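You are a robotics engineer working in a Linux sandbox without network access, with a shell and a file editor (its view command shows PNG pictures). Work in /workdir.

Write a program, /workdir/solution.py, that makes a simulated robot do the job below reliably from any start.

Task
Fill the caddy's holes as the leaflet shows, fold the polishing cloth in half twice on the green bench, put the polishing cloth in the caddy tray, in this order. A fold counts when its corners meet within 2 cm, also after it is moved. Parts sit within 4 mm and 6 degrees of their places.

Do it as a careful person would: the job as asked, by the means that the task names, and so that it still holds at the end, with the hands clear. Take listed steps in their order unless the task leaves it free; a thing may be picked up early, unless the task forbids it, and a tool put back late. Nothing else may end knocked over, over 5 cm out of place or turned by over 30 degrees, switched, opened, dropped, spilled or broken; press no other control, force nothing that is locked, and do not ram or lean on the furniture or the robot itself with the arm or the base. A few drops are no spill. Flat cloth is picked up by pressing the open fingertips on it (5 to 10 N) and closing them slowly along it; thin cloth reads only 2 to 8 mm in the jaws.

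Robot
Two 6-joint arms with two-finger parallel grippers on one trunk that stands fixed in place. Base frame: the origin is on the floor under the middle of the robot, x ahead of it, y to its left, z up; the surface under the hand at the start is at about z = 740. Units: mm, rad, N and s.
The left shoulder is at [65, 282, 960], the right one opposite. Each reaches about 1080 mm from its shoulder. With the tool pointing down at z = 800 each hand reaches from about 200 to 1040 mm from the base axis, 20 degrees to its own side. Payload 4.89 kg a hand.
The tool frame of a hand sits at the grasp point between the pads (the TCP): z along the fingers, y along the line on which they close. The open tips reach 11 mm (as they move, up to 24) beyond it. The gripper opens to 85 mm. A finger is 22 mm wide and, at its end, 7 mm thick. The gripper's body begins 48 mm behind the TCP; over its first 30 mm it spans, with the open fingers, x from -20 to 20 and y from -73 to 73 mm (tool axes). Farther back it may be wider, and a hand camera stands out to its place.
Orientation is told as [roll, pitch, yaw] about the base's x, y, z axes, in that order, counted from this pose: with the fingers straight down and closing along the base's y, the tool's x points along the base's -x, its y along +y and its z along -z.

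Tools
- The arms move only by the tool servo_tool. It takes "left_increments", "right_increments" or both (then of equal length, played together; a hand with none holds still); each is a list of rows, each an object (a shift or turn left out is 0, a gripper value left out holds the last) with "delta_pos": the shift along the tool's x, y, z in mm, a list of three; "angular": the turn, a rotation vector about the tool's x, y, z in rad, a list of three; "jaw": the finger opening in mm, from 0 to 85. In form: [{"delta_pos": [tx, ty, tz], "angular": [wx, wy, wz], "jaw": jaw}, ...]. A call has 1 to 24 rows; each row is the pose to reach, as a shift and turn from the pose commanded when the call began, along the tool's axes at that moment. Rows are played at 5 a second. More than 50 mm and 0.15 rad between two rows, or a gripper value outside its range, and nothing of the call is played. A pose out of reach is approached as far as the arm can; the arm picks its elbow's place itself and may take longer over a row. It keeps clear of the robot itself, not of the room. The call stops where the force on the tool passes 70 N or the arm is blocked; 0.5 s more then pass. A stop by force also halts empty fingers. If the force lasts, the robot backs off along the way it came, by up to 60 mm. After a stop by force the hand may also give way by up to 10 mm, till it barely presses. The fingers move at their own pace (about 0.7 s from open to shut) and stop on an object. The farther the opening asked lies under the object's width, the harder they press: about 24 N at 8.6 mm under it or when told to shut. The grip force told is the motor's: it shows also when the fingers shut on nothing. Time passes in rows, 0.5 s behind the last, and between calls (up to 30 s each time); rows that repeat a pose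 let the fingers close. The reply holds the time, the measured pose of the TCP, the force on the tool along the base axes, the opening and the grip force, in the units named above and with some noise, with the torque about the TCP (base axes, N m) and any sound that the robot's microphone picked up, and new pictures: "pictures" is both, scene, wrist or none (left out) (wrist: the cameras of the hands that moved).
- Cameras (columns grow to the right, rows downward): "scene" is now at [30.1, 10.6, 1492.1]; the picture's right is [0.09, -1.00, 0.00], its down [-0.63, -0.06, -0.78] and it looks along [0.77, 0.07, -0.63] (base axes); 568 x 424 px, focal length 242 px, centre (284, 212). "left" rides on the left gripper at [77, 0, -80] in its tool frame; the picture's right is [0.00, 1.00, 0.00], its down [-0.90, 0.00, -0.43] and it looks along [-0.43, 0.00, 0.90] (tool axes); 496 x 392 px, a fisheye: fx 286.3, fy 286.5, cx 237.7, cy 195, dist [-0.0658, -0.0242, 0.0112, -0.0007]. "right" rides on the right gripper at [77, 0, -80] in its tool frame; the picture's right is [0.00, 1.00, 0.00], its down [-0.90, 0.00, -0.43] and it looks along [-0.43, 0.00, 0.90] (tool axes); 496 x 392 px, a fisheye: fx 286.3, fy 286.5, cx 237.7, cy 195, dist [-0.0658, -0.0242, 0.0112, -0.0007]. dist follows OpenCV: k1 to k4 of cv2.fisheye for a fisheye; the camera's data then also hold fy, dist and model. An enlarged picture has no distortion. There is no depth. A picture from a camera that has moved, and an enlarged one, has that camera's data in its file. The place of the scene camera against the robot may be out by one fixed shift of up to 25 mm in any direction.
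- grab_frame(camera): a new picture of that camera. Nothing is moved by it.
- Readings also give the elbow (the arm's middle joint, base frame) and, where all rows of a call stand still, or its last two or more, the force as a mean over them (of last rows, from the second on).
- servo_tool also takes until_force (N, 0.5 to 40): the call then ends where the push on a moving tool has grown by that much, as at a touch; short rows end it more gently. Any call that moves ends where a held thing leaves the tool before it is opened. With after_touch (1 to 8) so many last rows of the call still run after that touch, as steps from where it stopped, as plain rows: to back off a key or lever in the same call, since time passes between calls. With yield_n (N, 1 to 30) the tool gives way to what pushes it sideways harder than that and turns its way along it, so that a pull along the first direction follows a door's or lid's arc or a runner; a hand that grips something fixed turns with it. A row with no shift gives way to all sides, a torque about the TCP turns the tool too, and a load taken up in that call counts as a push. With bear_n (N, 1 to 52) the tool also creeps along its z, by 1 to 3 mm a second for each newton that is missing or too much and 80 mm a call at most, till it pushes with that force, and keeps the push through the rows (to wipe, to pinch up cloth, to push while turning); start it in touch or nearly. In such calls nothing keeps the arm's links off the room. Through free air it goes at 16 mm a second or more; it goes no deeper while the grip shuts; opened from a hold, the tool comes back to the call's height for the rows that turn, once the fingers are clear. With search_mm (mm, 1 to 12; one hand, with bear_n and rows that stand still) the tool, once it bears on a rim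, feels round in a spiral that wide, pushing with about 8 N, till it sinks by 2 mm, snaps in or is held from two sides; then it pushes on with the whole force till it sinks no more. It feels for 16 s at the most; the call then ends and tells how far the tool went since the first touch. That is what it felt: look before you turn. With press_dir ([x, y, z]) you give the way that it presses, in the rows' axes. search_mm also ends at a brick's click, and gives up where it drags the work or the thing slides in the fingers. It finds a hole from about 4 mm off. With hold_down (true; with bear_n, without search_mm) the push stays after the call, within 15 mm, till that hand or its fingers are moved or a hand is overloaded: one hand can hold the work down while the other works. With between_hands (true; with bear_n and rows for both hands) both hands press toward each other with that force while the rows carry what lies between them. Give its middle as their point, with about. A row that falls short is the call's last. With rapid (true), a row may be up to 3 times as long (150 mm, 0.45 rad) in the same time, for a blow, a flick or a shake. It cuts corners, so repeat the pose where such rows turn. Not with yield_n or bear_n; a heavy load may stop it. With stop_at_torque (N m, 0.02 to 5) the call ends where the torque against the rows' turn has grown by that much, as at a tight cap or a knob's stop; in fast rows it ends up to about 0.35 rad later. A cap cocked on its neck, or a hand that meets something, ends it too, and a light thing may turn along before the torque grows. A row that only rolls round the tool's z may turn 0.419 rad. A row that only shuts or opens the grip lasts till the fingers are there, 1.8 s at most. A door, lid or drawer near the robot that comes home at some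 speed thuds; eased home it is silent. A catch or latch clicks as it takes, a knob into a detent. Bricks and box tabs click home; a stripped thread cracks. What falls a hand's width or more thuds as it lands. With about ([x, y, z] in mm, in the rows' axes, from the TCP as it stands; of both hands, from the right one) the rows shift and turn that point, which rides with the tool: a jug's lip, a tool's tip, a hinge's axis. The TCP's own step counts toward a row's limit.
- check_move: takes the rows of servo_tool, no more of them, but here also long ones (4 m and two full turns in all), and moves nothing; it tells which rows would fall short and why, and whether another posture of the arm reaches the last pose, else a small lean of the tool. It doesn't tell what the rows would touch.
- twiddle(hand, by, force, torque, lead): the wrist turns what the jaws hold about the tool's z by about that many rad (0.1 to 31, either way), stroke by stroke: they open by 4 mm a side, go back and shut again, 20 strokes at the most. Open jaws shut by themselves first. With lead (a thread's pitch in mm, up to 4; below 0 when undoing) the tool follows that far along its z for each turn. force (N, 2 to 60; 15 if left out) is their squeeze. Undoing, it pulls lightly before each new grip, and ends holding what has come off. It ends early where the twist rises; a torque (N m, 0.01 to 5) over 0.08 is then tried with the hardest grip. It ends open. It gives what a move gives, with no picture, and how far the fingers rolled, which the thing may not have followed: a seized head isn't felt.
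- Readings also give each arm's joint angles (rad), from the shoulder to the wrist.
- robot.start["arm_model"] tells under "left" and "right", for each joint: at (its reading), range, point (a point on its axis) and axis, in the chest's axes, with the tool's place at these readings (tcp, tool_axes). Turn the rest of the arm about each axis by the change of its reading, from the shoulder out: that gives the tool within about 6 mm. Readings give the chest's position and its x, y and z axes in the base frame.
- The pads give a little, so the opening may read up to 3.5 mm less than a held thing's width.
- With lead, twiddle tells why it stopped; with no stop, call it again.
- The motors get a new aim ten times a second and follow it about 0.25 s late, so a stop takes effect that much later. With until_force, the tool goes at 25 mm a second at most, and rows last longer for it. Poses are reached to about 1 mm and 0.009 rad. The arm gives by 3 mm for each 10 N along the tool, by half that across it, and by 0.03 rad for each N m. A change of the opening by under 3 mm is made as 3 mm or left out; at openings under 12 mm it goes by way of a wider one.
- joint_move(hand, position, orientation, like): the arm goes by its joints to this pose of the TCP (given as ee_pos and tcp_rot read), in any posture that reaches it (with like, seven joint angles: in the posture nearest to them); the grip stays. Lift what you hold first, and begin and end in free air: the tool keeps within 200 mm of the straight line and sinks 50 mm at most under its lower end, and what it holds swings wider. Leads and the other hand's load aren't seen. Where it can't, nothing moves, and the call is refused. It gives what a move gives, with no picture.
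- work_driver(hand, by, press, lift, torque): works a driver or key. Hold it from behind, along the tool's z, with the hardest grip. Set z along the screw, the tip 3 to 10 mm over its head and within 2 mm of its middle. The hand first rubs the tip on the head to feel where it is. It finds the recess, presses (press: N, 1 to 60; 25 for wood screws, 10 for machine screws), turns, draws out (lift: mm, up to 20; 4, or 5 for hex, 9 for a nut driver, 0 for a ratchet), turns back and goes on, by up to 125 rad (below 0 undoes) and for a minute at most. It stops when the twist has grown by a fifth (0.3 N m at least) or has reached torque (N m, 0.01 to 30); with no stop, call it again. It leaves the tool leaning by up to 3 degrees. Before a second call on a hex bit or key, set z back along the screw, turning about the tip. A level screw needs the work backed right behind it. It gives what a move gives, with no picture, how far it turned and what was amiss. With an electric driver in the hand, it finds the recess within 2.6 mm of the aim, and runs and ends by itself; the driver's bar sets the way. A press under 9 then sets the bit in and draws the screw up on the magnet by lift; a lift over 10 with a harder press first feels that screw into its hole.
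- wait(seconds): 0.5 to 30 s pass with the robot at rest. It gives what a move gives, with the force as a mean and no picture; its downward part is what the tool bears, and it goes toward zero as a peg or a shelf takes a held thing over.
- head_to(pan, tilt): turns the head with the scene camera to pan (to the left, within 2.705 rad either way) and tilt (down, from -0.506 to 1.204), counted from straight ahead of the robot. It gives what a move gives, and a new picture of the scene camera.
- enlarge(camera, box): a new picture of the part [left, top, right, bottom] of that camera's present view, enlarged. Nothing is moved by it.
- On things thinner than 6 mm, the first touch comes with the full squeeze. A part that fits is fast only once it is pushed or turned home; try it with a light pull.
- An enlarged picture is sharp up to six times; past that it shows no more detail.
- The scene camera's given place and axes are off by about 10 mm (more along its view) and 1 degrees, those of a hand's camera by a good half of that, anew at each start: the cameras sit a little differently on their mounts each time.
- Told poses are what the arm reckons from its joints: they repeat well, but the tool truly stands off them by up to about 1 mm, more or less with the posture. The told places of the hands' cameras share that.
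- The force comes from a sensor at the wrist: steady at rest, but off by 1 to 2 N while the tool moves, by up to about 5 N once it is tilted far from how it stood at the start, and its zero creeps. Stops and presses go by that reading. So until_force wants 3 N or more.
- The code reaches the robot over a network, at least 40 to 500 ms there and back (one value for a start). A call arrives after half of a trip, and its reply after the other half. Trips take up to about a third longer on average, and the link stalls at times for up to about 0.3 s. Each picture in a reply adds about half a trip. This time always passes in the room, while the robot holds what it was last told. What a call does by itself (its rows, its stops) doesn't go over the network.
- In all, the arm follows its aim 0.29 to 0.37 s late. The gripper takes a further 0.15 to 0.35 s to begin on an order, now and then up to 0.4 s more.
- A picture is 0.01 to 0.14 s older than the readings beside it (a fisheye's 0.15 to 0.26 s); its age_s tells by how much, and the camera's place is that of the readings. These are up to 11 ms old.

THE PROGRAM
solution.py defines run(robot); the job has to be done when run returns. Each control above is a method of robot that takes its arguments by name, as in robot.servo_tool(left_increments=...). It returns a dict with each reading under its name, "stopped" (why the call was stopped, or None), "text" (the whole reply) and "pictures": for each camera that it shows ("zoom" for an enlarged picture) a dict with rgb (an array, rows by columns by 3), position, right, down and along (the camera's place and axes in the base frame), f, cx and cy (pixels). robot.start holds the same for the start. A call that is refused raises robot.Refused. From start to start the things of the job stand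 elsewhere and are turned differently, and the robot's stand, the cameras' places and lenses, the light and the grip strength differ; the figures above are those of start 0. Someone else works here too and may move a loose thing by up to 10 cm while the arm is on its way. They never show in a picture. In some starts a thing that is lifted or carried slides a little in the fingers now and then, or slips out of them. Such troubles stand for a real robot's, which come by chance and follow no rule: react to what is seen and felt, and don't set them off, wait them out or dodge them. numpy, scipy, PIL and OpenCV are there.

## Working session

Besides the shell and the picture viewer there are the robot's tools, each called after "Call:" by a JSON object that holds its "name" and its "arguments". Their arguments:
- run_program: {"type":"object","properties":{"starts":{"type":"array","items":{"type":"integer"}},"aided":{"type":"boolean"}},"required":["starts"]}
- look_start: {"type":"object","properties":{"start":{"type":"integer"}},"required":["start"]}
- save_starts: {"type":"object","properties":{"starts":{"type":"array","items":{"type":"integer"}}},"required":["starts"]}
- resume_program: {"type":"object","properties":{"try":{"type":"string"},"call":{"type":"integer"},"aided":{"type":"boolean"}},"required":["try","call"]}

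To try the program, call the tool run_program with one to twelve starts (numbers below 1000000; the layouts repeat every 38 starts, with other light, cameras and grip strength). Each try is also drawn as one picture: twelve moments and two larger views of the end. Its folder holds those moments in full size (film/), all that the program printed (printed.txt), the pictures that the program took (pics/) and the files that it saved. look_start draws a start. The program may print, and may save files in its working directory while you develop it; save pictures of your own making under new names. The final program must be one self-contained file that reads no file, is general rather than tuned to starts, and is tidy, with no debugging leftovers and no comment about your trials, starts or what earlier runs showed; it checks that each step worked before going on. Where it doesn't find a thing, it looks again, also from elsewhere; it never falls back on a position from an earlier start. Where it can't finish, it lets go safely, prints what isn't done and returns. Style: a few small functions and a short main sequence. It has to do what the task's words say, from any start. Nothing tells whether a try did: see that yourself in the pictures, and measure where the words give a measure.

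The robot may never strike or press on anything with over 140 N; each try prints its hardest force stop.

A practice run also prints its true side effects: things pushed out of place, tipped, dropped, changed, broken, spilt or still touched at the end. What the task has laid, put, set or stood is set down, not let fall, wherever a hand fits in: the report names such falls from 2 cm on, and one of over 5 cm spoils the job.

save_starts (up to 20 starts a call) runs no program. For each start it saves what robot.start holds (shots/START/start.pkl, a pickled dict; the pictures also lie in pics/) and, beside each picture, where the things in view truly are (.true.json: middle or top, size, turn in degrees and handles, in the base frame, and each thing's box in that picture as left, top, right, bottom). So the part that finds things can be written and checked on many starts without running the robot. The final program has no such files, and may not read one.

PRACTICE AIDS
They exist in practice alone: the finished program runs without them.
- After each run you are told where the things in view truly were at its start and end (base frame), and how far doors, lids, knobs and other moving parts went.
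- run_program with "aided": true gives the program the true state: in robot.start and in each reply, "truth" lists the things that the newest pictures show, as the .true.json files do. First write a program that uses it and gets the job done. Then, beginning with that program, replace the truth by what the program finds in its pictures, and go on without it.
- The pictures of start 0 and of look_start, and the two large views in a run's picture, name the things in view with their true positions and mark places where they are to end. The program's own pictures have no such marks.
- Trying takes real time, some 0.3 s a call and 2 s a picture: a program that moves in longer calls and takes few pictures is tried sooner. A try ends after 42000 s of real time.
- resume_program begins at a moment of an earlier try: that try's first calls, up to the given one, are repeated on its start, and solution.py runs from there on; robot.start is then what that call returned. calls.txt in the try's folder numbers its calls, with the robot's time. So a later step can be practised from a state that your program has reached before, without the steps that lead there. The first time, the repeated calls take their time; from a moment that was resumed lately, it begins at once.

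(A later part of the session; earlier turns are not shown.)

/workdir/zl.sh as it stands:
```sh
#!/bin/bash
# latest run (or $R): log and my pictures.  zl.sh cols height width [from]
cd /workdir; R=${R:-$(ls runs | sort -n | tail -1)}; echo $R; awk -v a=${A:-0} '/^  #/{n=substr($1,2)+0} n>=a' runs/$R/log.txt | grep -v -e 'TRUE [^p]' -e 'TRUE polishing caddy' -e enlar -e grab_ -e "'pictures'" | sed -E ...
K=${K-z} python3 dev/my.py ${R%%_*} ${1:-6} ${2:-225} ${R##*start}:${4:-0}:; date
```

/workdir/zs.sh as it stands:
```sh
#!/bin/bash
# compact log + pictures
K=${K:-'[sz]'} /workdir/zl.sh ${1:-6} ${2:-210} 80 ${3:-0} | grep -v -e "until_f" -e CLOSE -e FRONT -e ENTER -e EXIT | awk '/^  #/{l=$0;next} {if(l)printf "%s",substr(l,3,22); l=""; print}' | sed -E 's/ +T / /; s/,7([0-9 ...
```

Call:
{"name": "resume_program", "arguments": {"try": "050_start0", "call": 191, "aided": true}}

```text
start 0: the program ran to its end; ended at 723 s after 142 calls; force stops 0; side effects: none; picture: runs/064_start0/film.png
truly, at the start (base frame, mm): polishing caddy middle [767.0, -276.0, 754.0], turned -172.0 degrees; shellac bottle middle [718.0, -39.0, 798.0], turned -84.0 degrees; oil dropper middle [851.0, 420.0, 791.0], turned -8.0 degrees; beeswax jar middle [902.0, 326.0, 767.0], turned -168.0 degrees; cork block middle [847.0, 226.0, 762.0], turned -57.0 degrees; polishing cloth middle [637.0, 325.0, 760.0], its own corners [[568.0, 421.0, 741.0], [669.0, 353.0, 741.0], [614.0, 224.0, 741.0], [697.0, 249.0, 746.0]], 18% lying open; green bench top [878.0, 80.0, 740.0], turned -90.0 degrees; caddy tray top [761.0, -238.0, 746.0], turned -172.0 degrees
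truly, at the end (base frame, mm): polishing caddy middle [765.0, -284.0, 754.0], turned -171.0 degrees; shellac bottle middle [861.0, -379.0, 804.0], turned -105.0 degrees; oil dropper middle [814.0, -386.0, 797.0], turned -78.0 degrees; beeswax jar middle [759.0, -395.0, 773.0], turned 141.0 degrees; cork block middle [700.0, -404.0, 768.0], turned -171.0 degrees; polishing cloth middle [720.0, -11.0, 745.0], its own corners [[730.0, 143.0, 747.0], [730.0, 136.0, 746.0], [692.0, -68.0, 741.0], [688.0, -31.0, 740.0]], 41% lying open; green bench top [878.0, 80.0, 740.0], turned -90.0 degrees; caddy tray top [759.0, -245.0, 746.0], turned -171.0 degrees; leaflet middle [1034.0, 7.0, 873.0], turned -96.0 degrees
real 694
```

```bash
cd /workdir && K='[szh]' ./zs.sh 6 200 | grep -o -e "RES.*" -e "CRASH.*" -e "Error.*"
```

```text
RES hem_pinch -14 1.7 758
RES tip_pinch 4 2.6 762
RES hem_pinch 0 2.0 775
RES hem_pinch -14 2.3 765
RES tip_pinch 4 the fingers have missed the cloth
RES hem_pinch 0 2.0 767
RES hem_pinch -14 2.0 769
RES tip_pinch 4 the fingers have missed the cloth
RES hem_pinch 0 2.0 769
RES hem_pinch -14 2.0 771
RES tip_pinch 4 4.3 775
RES hem_pinch 0 2.0 775
```

View /workdir/view/a.png

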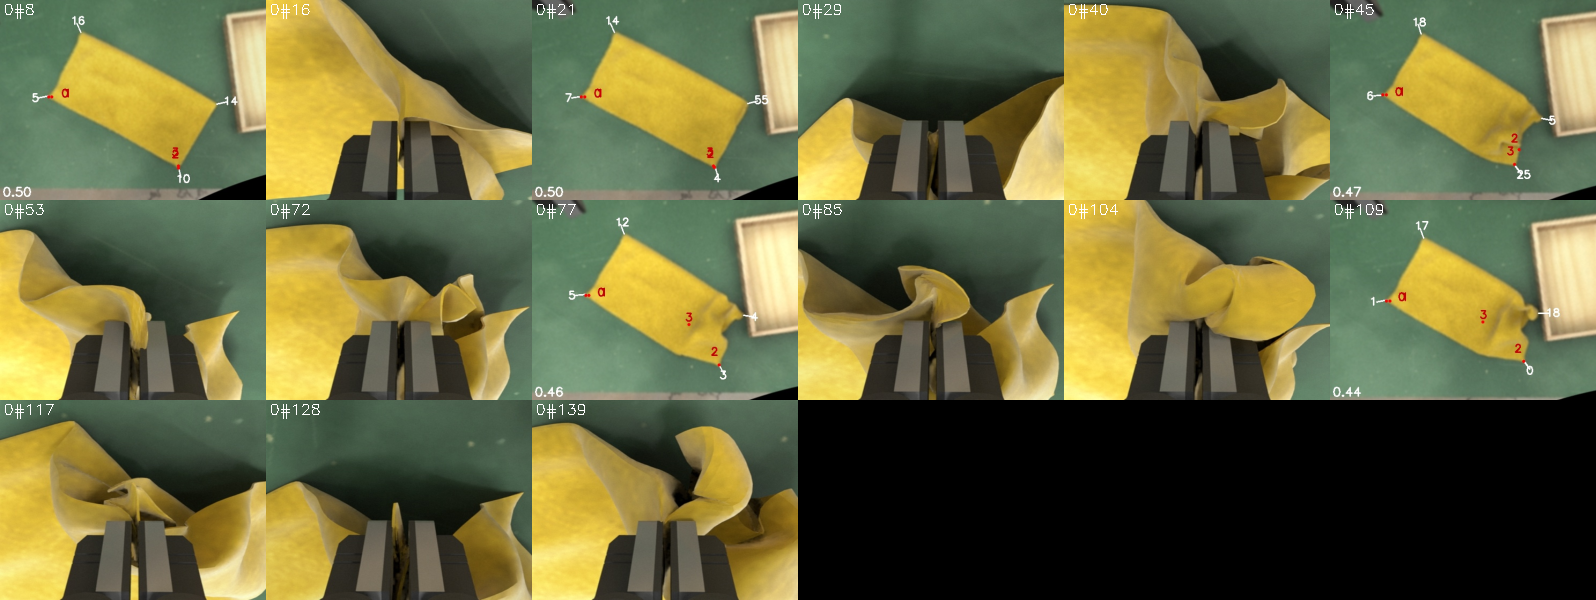

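```bash
cd /workdir && wc -l src/*.py && cat src/g_cloth.py
```

```text
   71 src/a_head.py
   55 src/b_models.py
  128 src/c_view.py
   66 src/d_calib.py
   20 src/e1.py
   22 src/e2.py
  175 src/e_rig.py
   70 src/exp_base.py
  299 src/f_parts.py
  543 src/g_cloth.py
    7 src/x1.py
   17 src/x2.py
   35 src/x_base.py
    9 src/y_main.py
   80 src/z_dev.py
 1597 total
# ---------------------------------------------------------------- seeing the cloth

CLOTH = 297.0  # its side
HEM = 28  # an edge is held this far from its corner
OVERHANG = 22.0  # of cloth that is to be taken by its faces

# hems: where the left hand and the right would hold the corner's edges, with x into the cloth
Corner = namedtuple("Corner", "p inward doubt hems", defaults=(0, None))
Sheet = namedtuple("Sheet", "outline corners cover")  # cover: the share of the whole cloth's area
Site = namedtuple("Site", "front right points")  # the free part of the bench, and the caddy


def largest(mask):
    """The largest connected part of a mask."""
    count, labels, stats, _ = cv2.connectedComponentsWithStats(mask)
    if count < 2:
        raise Trouble("there is nothing to be seen")
    return labels == 1 + stats[1:, cv2.CC_STAT_AREA].argmax()


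def find_site(scene):
    """The bench's front edge, and how near to the caddy a hand may work."""
    top = largest(tidy(scene.bare | scene.cloth, 7))
    front = np.median([MAP_POINTS[column.argmax(), 0, 0] for column in top.T if column.sum() > 60])
    points = obstacles(scene._replace(cloth=0 * scene.cloth))
    right = (points[:, 1] + np.where(points[:, 2] > BENCH + 70, 110, 50)).max()
    return Site(front - 4, max(right, -90), points)


def corner_at(outline, i, doubt):
    def around(*steps):
        return outline.take(np.add(i, steps), 0, mode="wrap")

    hems = {}
    for hand, side in SIDE.items():
        before, spot, after = around(side * HEM - 16, side * HEM, side * HEM + 16)
        hems[hand] = Pose(spot, turn(heading(after - before) + np.pi / 2))
    return Corner(outline[i], unit(around(-35, -20, 20, 35).mean(0) - outline[i]), doubt, hems)


def corners_of(outline):
    """The pointed places of an outline. The less one is like a flat corner of the cloth, the more doubt."""
    def angle(span):
        a, b = (np.roll(outline, k, 0) - outline for k in (span, -span))
        return np.degrees(np.arctan2(np.cross(b, a)[:, 2], (a * b).sum(1))) % 360

    near, middle, far = angle(10), angle(25), angle(45)
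    corners = []
    for i in np.argsort(near + middle):
        if middle[i] < 145 and all(norm(outline[i] - other.p) > 30 for other in corners):
            doubt = (max(near[i] - 104, 0) + max(middle[i] - 98, 0) + 0.5 * max(far[i] - 96, 0)
                     + 0.3 * max(85 - middle[i], 0))
            corners.append(corner_at(outline, i, doubt))
    return corners


def sheet_in(view, centre, site):
    """The cloth as this picture shows it over the bench around centre."""
    cells = 330
    over_bench = centre[0] + np.arange(-cells, cells + 1)[:, None] > site.front + 5
    yellow = colours(view.plan(centre, cells, 1.0), np.where(over_bench, 0.2, 0.4))[1]
    contours = cv2.findContours(tidy(yellow, 3), cv2.RETR_EXTERNAL, cv2.CHAIN_APPROX_NONE)[0]
    contour = max(contours, key=cv2.contourArea, default=None)
    if contour is None or cv2.contourArea(contour) < 2000:
        raise Trouble("the cloth is not to be seen")
    points = gaussian_filter1d(contour[:, 0, ::-1] - float(cells), 1.5, axis=0, mode="wrap")
    arc = np.r_[0, np.cumsum(norm(np.diff(points, axis=0), axis=1))]
    outline = centre + np.stack([np.interp(np.arange(arc[-1]), arc, c) for c in (*points.T, 0 * arc)], 1)
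    return Sheet(outline, corners_of(outline), cv2.contourArea(contour) / CLOTH ** 2)


def lookout(hand, target):
    """A pose from which the hand's camera sees all round the target, as squarely as the arm allows."""
    yaw = arm_plane(hand, tool(target))[0]
    for tilt in np.arange(0, 0.9, 0.05):
        pose = tool(target, yaw, 0.2 - tilt)
        pose = Pose(pose.at((26, 0, -430)), pose.R)
        if reaches(hand, pose):
            break
    return pose


def see_cloth(rig, site, hand, centre):
    """Looks down on the cloth, and again from elsewhere unless it lies around centre."""
    for _ in range(3):
        centre = xyz(centre, BENCH + 2)
        rig.move({**aside(rig), hand: [lookout(hand, centre)]})
        sheet = sheet_in(rig.view(hand), centre, site)
        SHEET(rig, sheet)
        before, centre = centre, (sheet.outline.min(0) + sheet.outline.max(0)) / 2
        if norm(centre - before) < 100:
            break
    return sheet


def corner_near(sheet, point, within):
    near = [corner for corner in sheet.corners if norm((corner.p - point)[:2]) < within]
    CLOSE(point, near)
    if not near:
        raise Trouble("a corner of the cloth is not where it should be")
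    return min(near, key=lambda corner: corner.doubt + norm(corner.p - point))


def corner_in(view, site, point, within):
    return corner_near(sheet_in(view, xyz(point, BENCH + 2), site), point, within)


def is_oblong(sheet, width, length):
    """Whether the cloth lies as a neat oblong; its sides are given as shares of the cloth's."""
    sides = np.sort(cv2.minAreaRect(sheet.outline[:, :2].astype(np.float32))[1]) / CLOTH
    LOG('OBLONG',*sides,sheet.cover,sheet.cover/sides.prod())
    return np.abs(sides - (width, length)).max() < 0.08 and sheet.cover > 0.88 * sides.prod()


# ---------------------------------------------------------------- taking hold of the cloth

# drift: how far the hand moves along its y for each mm by which the jaws close
Pinch = namedtuple("Pinch", "pose opening drift")
TIP = np.array([0, 0, tips(0)])


def holders(rig):
    return [hand for hand in HANDS if 0.7 < rig.width(hand) < 12]


def aside(rig):
    """Routes that take the empty hands out of the way."""
    return {hand: [parked(hand)] for hand in HANDS if hand not in holders(rig)}


def behind(corner, inset, height=3):
    """The pose of a hand over a corner's bisector, closing across it."""
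    return tool(xyz(corner.p + inset * corner.inward, BENCH + height) + TIP, heading(corner.inward))


def tip_pinch(hand, corner, deeper=0):
    """Takes just the tip, and so a single corner even from a heap."""
    return Pinch(behind(corner, 4 + deeper), 44, 0)


def hem_pinch(hand, corner, deeper=0):
    """Rucks up the edge beside a corner against the inner finger, which stands still.
    Held so, the cloth hangs flat and can be turned over."""
    hem = corner.hems[hand]
    yaw = heading(hem.R[:, 0]) - SIDE[hand] * np.pi / 2
    return Pinch(tool(hem.at((21 + deeper, 0, 1)) + TIP, yaw), 30, SIDE[hand] / 2)


def can_pinch(site, hand, pinch):
    return (reaches(hand, pinch.pose.shifted(20 * UP)) and pinch.pose.p[0] > site.front + 24
            and clearance(hand, pinch.pose, pinch.opening, site.points) > 4)


def hover(rig, routes, step=45, jaw=None):
    """Takes hands through two poses each, while any other empty hand gets out of the way."""
    rig.move({**{hand: route * 2 for hand, route in aside(rig).items()}, **routes}, step, jaw)


def close_look(rig, hand, corner):
    """A picture from right over a corner."""
    hover(rig, {hand: [leaned(hand, behind(corner, 45, height)) for height in (170, 85)]})
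    return rig.view(hand)


def pinch_up(rig, site, hand, corner, style, depths=(0, 6, 12)):
    """Presses the open fingertips on a corner and closes them slowly; deeper, if that misses.
    Gives the corner as it showed from close by."""
    for deeper in depths:
        with contextlib.suppress(Trouble):  # a corner that stands up may not show as one from here
            corner = corner_in(close_look(rig, hand, corner), site, corner.p, 30)
        pose, opening, drift = style(hand, corner, deeper)
        rig.move({hand: [leaned(hand, pose.shifted(30 * UP))]}, 20, jaw=opening)
        rig.move({hand: [pose]}, 5, until_force=6)
        for _ in range(5):
            width = rig.width(hand)
            closing = [{"jaw": float(jaw), "delta_pos": [0, drift * (width - jaw), 0]}
                       for jaw in [*np.arange(width - 4, 2, -4), 0, 0, 0, 0]]
            if not rig.rows({hand: [{}] * 4 + closing}, bear_n=7)["stopped"]:
                break
        rig.grips[hand] = relative(rig.pose(hand), corner.hems[hand])
        rig.rows({hand: [{"delta_pos": [0, 0, -5]}] * 2})
        if hand in holders(rig):
            return corner
    raise Trouble("the fingers have missed the cloth")


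def slide(rig, spots, point, goal, angle=0.0):
    """Presses open fingertips on these spots of the cloth, turns it and slides one of its points to the goal."""
    def over(*heights):
        return {hand: [leaned(hand, tool(xyz(spot, BENCH + z + tips(60)), -angle / 2)) for z in heights]
                for hand, spot in spots.items()}

    hover(rig, over(90, 25), 30, 60)
    rig.move(over(0), 3, until_force=4)
    rig.rows({hand: [{}] * 8 for hand in spots}, bear_n=5)
    rig.move({hand: [spun(here, angle, UP, here.local(point)).shifted(xyz(goal - point))]
              for hand, here in rig.poses().items() if hand in spots}, 7, bear_n=5)
    rig.rise(spots, 80)


def slide_out(rig, site, corner, middle, bearing, overhang=OVERHANG):
    """Turns and slides the folded cloth till the corner juts out over the bench's edge, with its
    bisector along the bearing. Gives the corner's new place."""
    goal = np.array([site.front - overhang, site.right + 100, BENCH])
    slide(rig, {"left": middle}, corner.p, goal, wrap(bearing - heading(corner.inward) - 1) + 1)
    return Corner(goal, turn(bearing)[:, 0])


def front_in(view, site, y):
    """The bench's front edge as a picture from close by shows it."""
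    bare = tidy(colours(view.plan(np.array([site.front, y, BENCH]), 120, 1.0))[0], 5)[108:132]
    return site.front - 12 + np.median([column.argmax() for column in bare.T if column[-1]] or [12])


def scoop(hand, corner, front):
    """The openings and poses in which the lower finger runs along the bench's face, in under a corner."""
    brink = xyz(corner.p + (front - 2.5 - corner.p[0]) / corner.inward[0] * corner.inward, BENCH)
    beside = 55 * SIDE[hand]
    for tilt in np.arange(0.9, 0.55, -0.05):
        R = turn(-tilt, (0, 1, 0)) @ tool(UP, -SIDE[hand] * np.pi / 2).R
        way = [(jaw, Pose(brink + shift + R @ (0, SIDE[hand] * jaw / 2, -tips(jaw)), R))
               for jaw, *shift in ((60, -10, beside, 60), (60, -10, beside, -22), (60, -1, beside, -22),
                                   (60, -1, 0, -22), (15, 0, 0, -3), (0, 0, 0, 3))]
        if not cramped(hand, way[0][1]):
            break
    return way


def clamp(rig, site, hand, corner):
    """Takes a corner, or a stack of them, by its faces where it juts out over the bench's edge."""
    overhang = site.front - corner.p[0]
    for _ in range(4):
        view = close_look(rig, hand, corner)
        corner = corner._replace(p=corner_in(view, site, corner.p, 30).p)
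        front = front_in(view, site, corner.p[1])
        LOG('FRONT',front,site.front)
        if abs(front - overhang - corner.p[0]) > 6:
            goal = np.r_[front - overhang, corner.p[1:]]
            slide(rig, {hand: corner.p + 90 * corner.inward}, corner.p, goal)
            corner = corner._replace(p=goal)
            continue
        for k, (jaw, pose) in enumerate(scoop(hand, corner, front)):
            rig.move({hand: [pose]}, 8 if k > 1 else 25, jaw=jaw)
        rig.jaws([hand], [0, 0])
        if hand in holders(rig):
            rig.grips[hand] = relative(rig.pose(hand), Pose(corner.p, turn(heading(corner.inward))))
            return
        release(rig, [hand])
    raise Trouble("the fingers have missed the cloth")


def release(rig, hands, opening=30):
    if hands:
        rig.jaws(hands, [opening] * 2)
        rig.move({hand: [leaned(hand, Pose(rig.pose(hand).at((0, 0, -35)) + z * UP, rig.pose(hand).R))
                         for z in (0, 100)] for hand in hands}, 20)


# ---------------------------------------------------------------- spreading the cloth

def span_of(poses):
    return norm(poses["left"].at(TIP) - poses["right"].at(TIP))


def abreast(centre, span, angle, yaws=None):
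    """Both hands' poses, with the fingertips span apart on a line square to the heading angle."""
    across = turn(angle)[:, 1] * span / 2
    yaws = angle + np.radians([-90, 90]) if yaws is None else yaws
    return {hand: leaned(hand, tool(centre + side * across + TIP, yaw)) for (hand, side), yaw in zip(SIDE.items(), yaws)}


def together(stops):
    return {hand: [stop[hand] for stop in stops] for hand in stops[0]}


def hoist_route(site, poses, span):
    """The way up to where the cloth hangs free, on which the hands keep their distance."""
    left, right = (poses[hand].at(TIP) for hand in HANDS)
    start = np.r_[(left + right) / 2 + 110 * UP, wrap(heading(left - right) - np.pi / 2),
                  [angles(hand, poses[hand])[2] for hand in HANDS]]
    end = np.r_[site.front + 25, site.right + 160, BENCH + CLOTH + 30, np.radians([0, -90, 90])]
    return [abreast(q[:3], span, q[3], q[4:]) for q in np.linspace(start, end, 5)]


def walk(rig, frame, span, way, step=30, **options):
    """Takes the fingertips abreast through the (x, z) of a frame."""
    stops = [abreast(frame.at((x, 0, z)), span, heading(frame.R[:, 0])) for x, z in way]
    return rig.move(together(stops), step, **options)


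def hang(rig, site, wanted=0):
    """Hangs the cloth from both hands, which part to the wanted span if it allows. Gives the span."""
    span = min(span_of(rig.poses()) - 6, 335)
    rig.move(together(hoist_route(site, rig.poses(), span)), 35)
    if span < wanted:
        middle = Pose(np.mean([pose.at(TIP) for pose in rig.poses().values()], 0), np.eye(3))
        taut = walk(rig, middle, wanted, [(0, 0)], 2, until_force=3)
        span = span_of(rig.poses()) - 12 * taut
        LOG('SPAN',span,taut)
    ZOOM(rig, (site.front + 20, site.right + 165, BENCH + 170), 190)
    return span


def lay_by_two(rig, site, span):
    """Lowers the cloth before the bench and draws it up over the edge, so that its lowest corners trail."""
    frame = Pose(np.array([site.front, site.right + max(span / 2, 150), BENCH]), np.eye(3))
    end = 325 if span < CLOTH else 265
    walk(rig, frame, span, ((-80, CLOTH + 20), (-80, 150), (end - 140, 150), (end, 10)))


def lay_by_one(rig, site, hand):
    """Hangs the cloth from one hand, so that it falls open, and trails it across the bench."""
    middle = np.array([site.front + 160, site.right + 220, BENCH + tips(0)])
    way = [rig.pose(hand).shifted(150 * UP)]
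    way += [tool(middle + (k * 110, k * 180 * SIDE[hand], z), -SIDE[hand] * np.pi / 2)
            for k, z in ((-1, 430), (-0.6, 350), (0.8, 50), (1, 10))]
    rig.move(aside(rig))
    rig.move({hand: [leaned(hand, stop) for stop in way]}, 35)


def set_down(rig, site):
    """Lays the cloth on the bench if it is held up, and lifts the hands clear."""
    release(rig, [hand for hand in HANDS if hand not in holders(rig) or rig.pose(hand).p[2] < BENCH + 60])
    if len(holders(rig)) == 2:
        lay_by_two(rig, site, hang(rig, site))
    elif holders(rig):
        lay_by_one(rig, site, *holders(rig))
    release(rig, holders(rig))


def open_edge(sheet, site):
    """The two near corners, by hand, if the cloth lies more or less open."""
    edges = [(np.inf, {})]
    for a, b in itertools.permutations(sheet.corners, 2):
        edge, ahead = {"left": a, "right": b}, unit(np.cross(a.p - b.p, UP))
        short = abs(CLOTH - norm(a.p - b.p))
        if (sheet.cover > 0.62 and short < 70 and ahead[0] > 0.5 and ((sheet.outline - a.p) @ ahead).min() > -35
                and all(can_pinch(site, hand, hem_pinch(hand, edge[hand])) for hand in HANDS)):
            edges.append((a.doubt + b.doubt + 2 * short, edge))
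    return min(edges, key=lambda edge: edge[0])[1]


def is_neat(edge):
    """Whether an edge lies at its full length, between two flat corners."""
    LOG('NEAT',norm(edge["left"].p - edge["right"].p),*[c.doubt for c in edge.values()])
    return (abs(norm(edge["left"].p - edge["right"].p) - CLOTH + 5) < 12
            and max(corner.doubt for corner in edge.values()) < 30)


def next_corner(rig, site, sheet, hand):
    """The corner for the free hand that is likeliest to be a true one: a sharp one that has trailed.
    For a first hold, any place of the outline will do at a pinch."""
    corners = sorted(sheet.corners, key=lambda corner: corner.doubt + 0.5 * corner.p[0])
    if not holders(rig):
        corners += [corner_at(sheet.outline, i, np.inf) for i in range(0, len(sheet.outline), 20)]
    for corner in corners:
        pinch = tip_pinch(hand, corner)
        stops = [{**rig.poses(), hand: pose} for pose in (pinch.pose, behind(corner, 45, 85))]
        stops += hoist_route(site, stops[0], span_of(stops[0]) - 6)
        if can_pinch(site, hand, pinch) and (not holders(rig) or min(apart(stop, pinch.opening) for stop in stops) > 12):
            return corner
    if not holders(rig):
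        raise Trouble("the cloth is out of reach")


def spread(rig, site, centre):
    """Works hand over hand, each time keeping the surer corner and taking the one that trails, till
    the cloth is open. Then lays it out by an edge till it lies flat. Gives its near edge."""
    hand, doubts = "left" if centre[1] > -60 else "right", {}
    for _ in range(12):
        sheet = see_cloth(rig, site, hand, centre)
        if edge := open_edge(sheet, site):
            release(rig, holders(rig))
            if sheet.cover > 0.8 and is_neat(edge):
                return edge
            for hand, corner in edge.items():
                pinch_up(rig, site, hand, corner, hem_pinch)
            lay_by_two(rig, site, hang(rig, site))
            release(rig, HANDS)
        else:
            if corner := next_corner(rig, site, sheet, hand):
                doubts[hand] = pinch_up(rig, site, hand, corner, tip_pinch).doubt
            if len(holders(rig)) == 2:
                lay_by_two(rig, site, hang(rig, site, CLOTH - 42))
                keeper, loser = sorted(HANDS, key=doubts.get)
                doubts[keeper] += 20
                release(rig, [loser])
            else:
                lay_by_one(rig, site, *holders(rig))
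        hand, centre = "right" if "left" in holders(rig) else "left", (site.front + 180, site.right + 190)
    raise Trouble("the cloth does not come to lie flat")


# ---------------------------------------------------------------- folding the cloth

def arch(start, end):
    """The poses on which the fingertips carry an edge over a fold."""
    rotation = Rotation.from_matrix(end.R @ start.R.T).as_rotvec()
    way = end.at(TIP) - start.at(TIP)
    for share in np.linspace(0, 1, 13)[1:]:
        R = turn(share, rotation) @ start.R
        along, up = share / 2 + (1 - np.cos(np.pi * share)) / 4, 0.4 * np.sin(np.pi * share)
        yield Pose(start.at(TIP) + along * way + up * norm(way) * UP - R @ TIP, R)


def turned_over(rig, hand, target, along, height):
    """The hand's pose that lays what it holds upside down on the target, by a fold square to along."""
    here, mirror = rig.pose(hand), np.eye(3) - 2 * np.outer(along, along)
    tip = xyz(target + mirror @ (here.at(TIP) - here.at(rig.grips[hand].p)), BENCH + height)
    R = mirror @ here.R * (1, -1, 1)
    return Pose(tip - R @ TIP, R)


def fold(rig, goals):
    rig.move({hand: [leaned(hand, pose) for pose in arch(rig.pose(hand), goals[hand])] for hand in HANDS}, 20)
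    ZOOM(rig, np.mean([g.at(TIP) for g in goals.values()], 0), 130)


def see_folded(rig, site, hand, centre, length):
    sheet = see_cloth(rig, site, hand, centre)
    if not is_oblong(sheet, 0.5, length):
        raise Trouble("the cloth does not lie neatly folded")
    return sheet


def free_end(rig, site, frame, within):
    """The two corners of the laid end, by hand, and the frame that lies between them."""
    free = {hand: corner_in(view, site, frame.at((0, SIDE[hand] * CLOTH / 2, 0)), within)
            for hand, view in zip(HANDS, rig.views(HANDS))}
    LOG('FREE',*[frame.local(c.p) for c in free.values()])
    edge = free["left"].p - free["right"].p
    if not is_neat(free):
        raise Trouble("the cloth's free end does not lie flat")
    return free, Pose(xyz(free["right"].p + edge / 2, BENCH), turn(heading(edge) - np.pi / 2))


def first_fold(rig, site, edge):
    """Hangs the cloth by its near edge, draws half of it onto the bench, aslant, and lays the held
    corners on the free ones. Gives the frame between these."""
    left, right, goal = edge["left"].p, edge["right"].p, np.array([site.front - OVERHANG, site.right + 170, BENCH])
    slide(rig, {hand: corner.p + 80 * corner.inward for hand, corner in edge.items()}, (left + right) / 2, goal,
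          np.pi / 2 - heading(left - right))
    for hand, side in SIDE.items():
        clamp(rig, site, hand, Corner(goal + (0, side * CLOTH / 2, 0), turn(-side * np.pi / 4)[:, 0]))
    ZOOM(rig, goal + (100, 0, 0), 170)
    span = hang(rig, site)
    frame = Pose(np.array([site.front + 105, site.right + 205, BENCH]), turn(-np.pi / 6))
    walk(rig, frame, span, ((-235, CLOTH + 15), (-235, 210), (105, 210), (195, 125), (120, 115), (85, 80)), 25)
    ZOOM(rig, frame.at((60, 0, 20)), 150)
    frame = free_end(rig, site, frame, 60)[1]
    walk(rig, frame, span, [(55, 45)], 15)
    free, frame = free_end(rig, site, frame, 25)
    rig.move({hand: [leaned(hand, holding(Pose(free[hand].p + frame.R @ (x, 0, z), frame.R @ turn(-side * np.pi / 4)),
                                          rig.grips[hand])) for x, z in ((20, 35), (6, 14))]
              for hand, side in SIDE.items()}, 12)
    ZOOM(rig, frame.at((60, 0, 0)), 130)
    release(rig, HANDS, 15)
    ZOOM(rig, frame.at((60, 0, 0)), 130)
    return frame


def second_fold(rig, site, frame):
    """Turns the folded cloth's right end over onto the left one. Gives the stack of all four corners."""
    sheet = see_folded(rig, site, "left", frame.at((CLOTH / 4, 0, 0)), 1)
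    pair = corner_near(sheet, frame.at((0, -CLOTH / 2, 0)), 30)._replace(inward=frame.R @ turn(np.pi / 4)[:, 0])
    pair = slide_out(rig, site, pair, sheet.outline.mean(0), 0.26)
    clamp(rig, site, "left", pair)
    length = CLOTH * turn(np.pi / 4) @ pair.inward
    width = np.cross(length, UP) / 2
    sheet = see_folded(rig, site, "right", pair.p + (length + width) / 2, 1)
    crease, stack, beyond = (corner_near(sheet, pair.p + way, 60) for way in (width, length, length + width))
    pinch_up(rig, site, "right", crease, hem_pinch, (-14, -8, -2))
    along = unit(beyond.p - crease.p)
    fold(rig, {"left": turned_over(rig, "left", stack.p, along, 18),
               "right": turned_over(rig, "right", beyond.hems["left"].p + 2 * along, along, 16)})
    rig.jaws(["right"], [20, 20])
    rig.move({"right": [leaned("right", rig.pose("right").shifted(x * along + z * UP))
                        for x, z in ((20, 0), (45, 4), (45, 100))]}, 12, jaw=56)
    ZOOM(rig, stack.p + 100 * stack.inward, 110)
    release(rig, ["left"], 15)
    ZOOM(rig, stack.p + 100 * stack.inward, 110)
    return stack


# ---------------------------------------------------------------- stowing the cloth

def tray_route(site, caddy, grip):
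    """The right hand's way of trailing the folded cloth along that diagonal of the tray which suits best."""
    options = []
    for angle, skew, steeper in itertools.product((45, 135, 225, 315), (0, -12, 12), (0, 0.2, 0.4, 0.55)):
        frame = joined(caddy, Pose(np.array(TRAY), turn(np.radians(angle + skew))))
        way = [holding(Pose(frame.at((x, 0, z)), frame.R), grip) for x, z in ((75, 240), (85, 195), (0, 110), (-92, 12))]
        way = [spun(pose, steeper, frame.R[:, 1], (0, 0, tips(0))) for pose in way]
        route = [leaned("right", pose) for pose in way]
        gap = min(clearance("right", pose, 18, site.points) for pose in route)
        options.append((max(12 - gap, 0) + 5 * steeper + abs(skew) / 8 + twist("right", route[-1])
                        + 20 * sum(not reaches("right", pose) for pose in route + way[-1:]), route, angle, skew, steeper, gap))
    LOG('TRAY',*[(round(o[0],1),*o[2:]) for o in sorted(options, key=lambda o: o[0])[:1]])
    return min(options, key=lambda option: option[0])[1]


def stow(rig, site, caddy, stack):
    """Takes the folded cloth by its four corners and lays it in the tray."""
    sheet = see_folded(rig, site, "left", stack.p + 100 * stack.inward, 0.5)
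    stack, middle = corner_near(sheet, stack.p, 30), sheet.outline.mean(0)
    stack = slide_out(rig, site, Corner(stack.p, unit(middle - stack.p)), middle, -0.15, OVERHANG + 6)
    clamp(rig, site, "right", stack)
    route = tray_route(site, caddy, rig.grips["right"])
    here = rig.pose("right")
    lift = [here.shifted(x * stack.inward + z * UP) for x, z in ((0, 30), (100, 180), (100, 340))]
    rig.move({"right": [leaned("right", pose) for pose in lift + [route[0].shifted(100 * UP)]]}, 35)
    ZOOM(rig, route[0].p, 160)
    rig.move({"right": route}, 20)
    release(rig, ["right"], 18)
    ZOOM(rig, caddy.at(TRAY), 110)


def check_stowed(rig, site, caddy):
    sheet = see_cloth(rig, site, "right", caddy.at(TRAY))
    LOG('STOWED',np.abs(caddy.local(sheet.outline) - TRAY)[:, :2].max())
    if np.abs(caddy.local(sheet.outline) - TRAY)[:, :2].max() > 108:
        raise Trouble("the cloth does not lie within the tray")
    if not is_oblong(sheet, 0.5, 0.5):
        raise Trouble("the cloth has not stayed folded")


def pack_cloth(rig, known):
    for _ in range(2):
        scene = survey(rig, known, ())
        site = find_site(scene)
        site = site._replace(front=front_in(rig.view("left"), site, site.right + 170))
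        LOG('SITE',*site[:2]);_pickle.dump((tuple(site),tuple(scene.places[CADDY.name])),open('site.pkl','wb'))
        try:
            edge = spread(rig, site, MAP_POINTS[largest(scene.cloth)].mean(0))
            stack = second_fold(rig, site, first_fold(rig, site, edge))
            stow(rig, site, survey(rig, known, ()).places[CADDY.name], stack)
            return check_stowed(rig, site, survey(rig, known, ()).places[CADDY.name])
        except Trouble as trouble:
            print(f"Trying again: {trouble}")
            set_down(rig, site)
    raise Trouble("the cloth does not lie folded in the tray")
```

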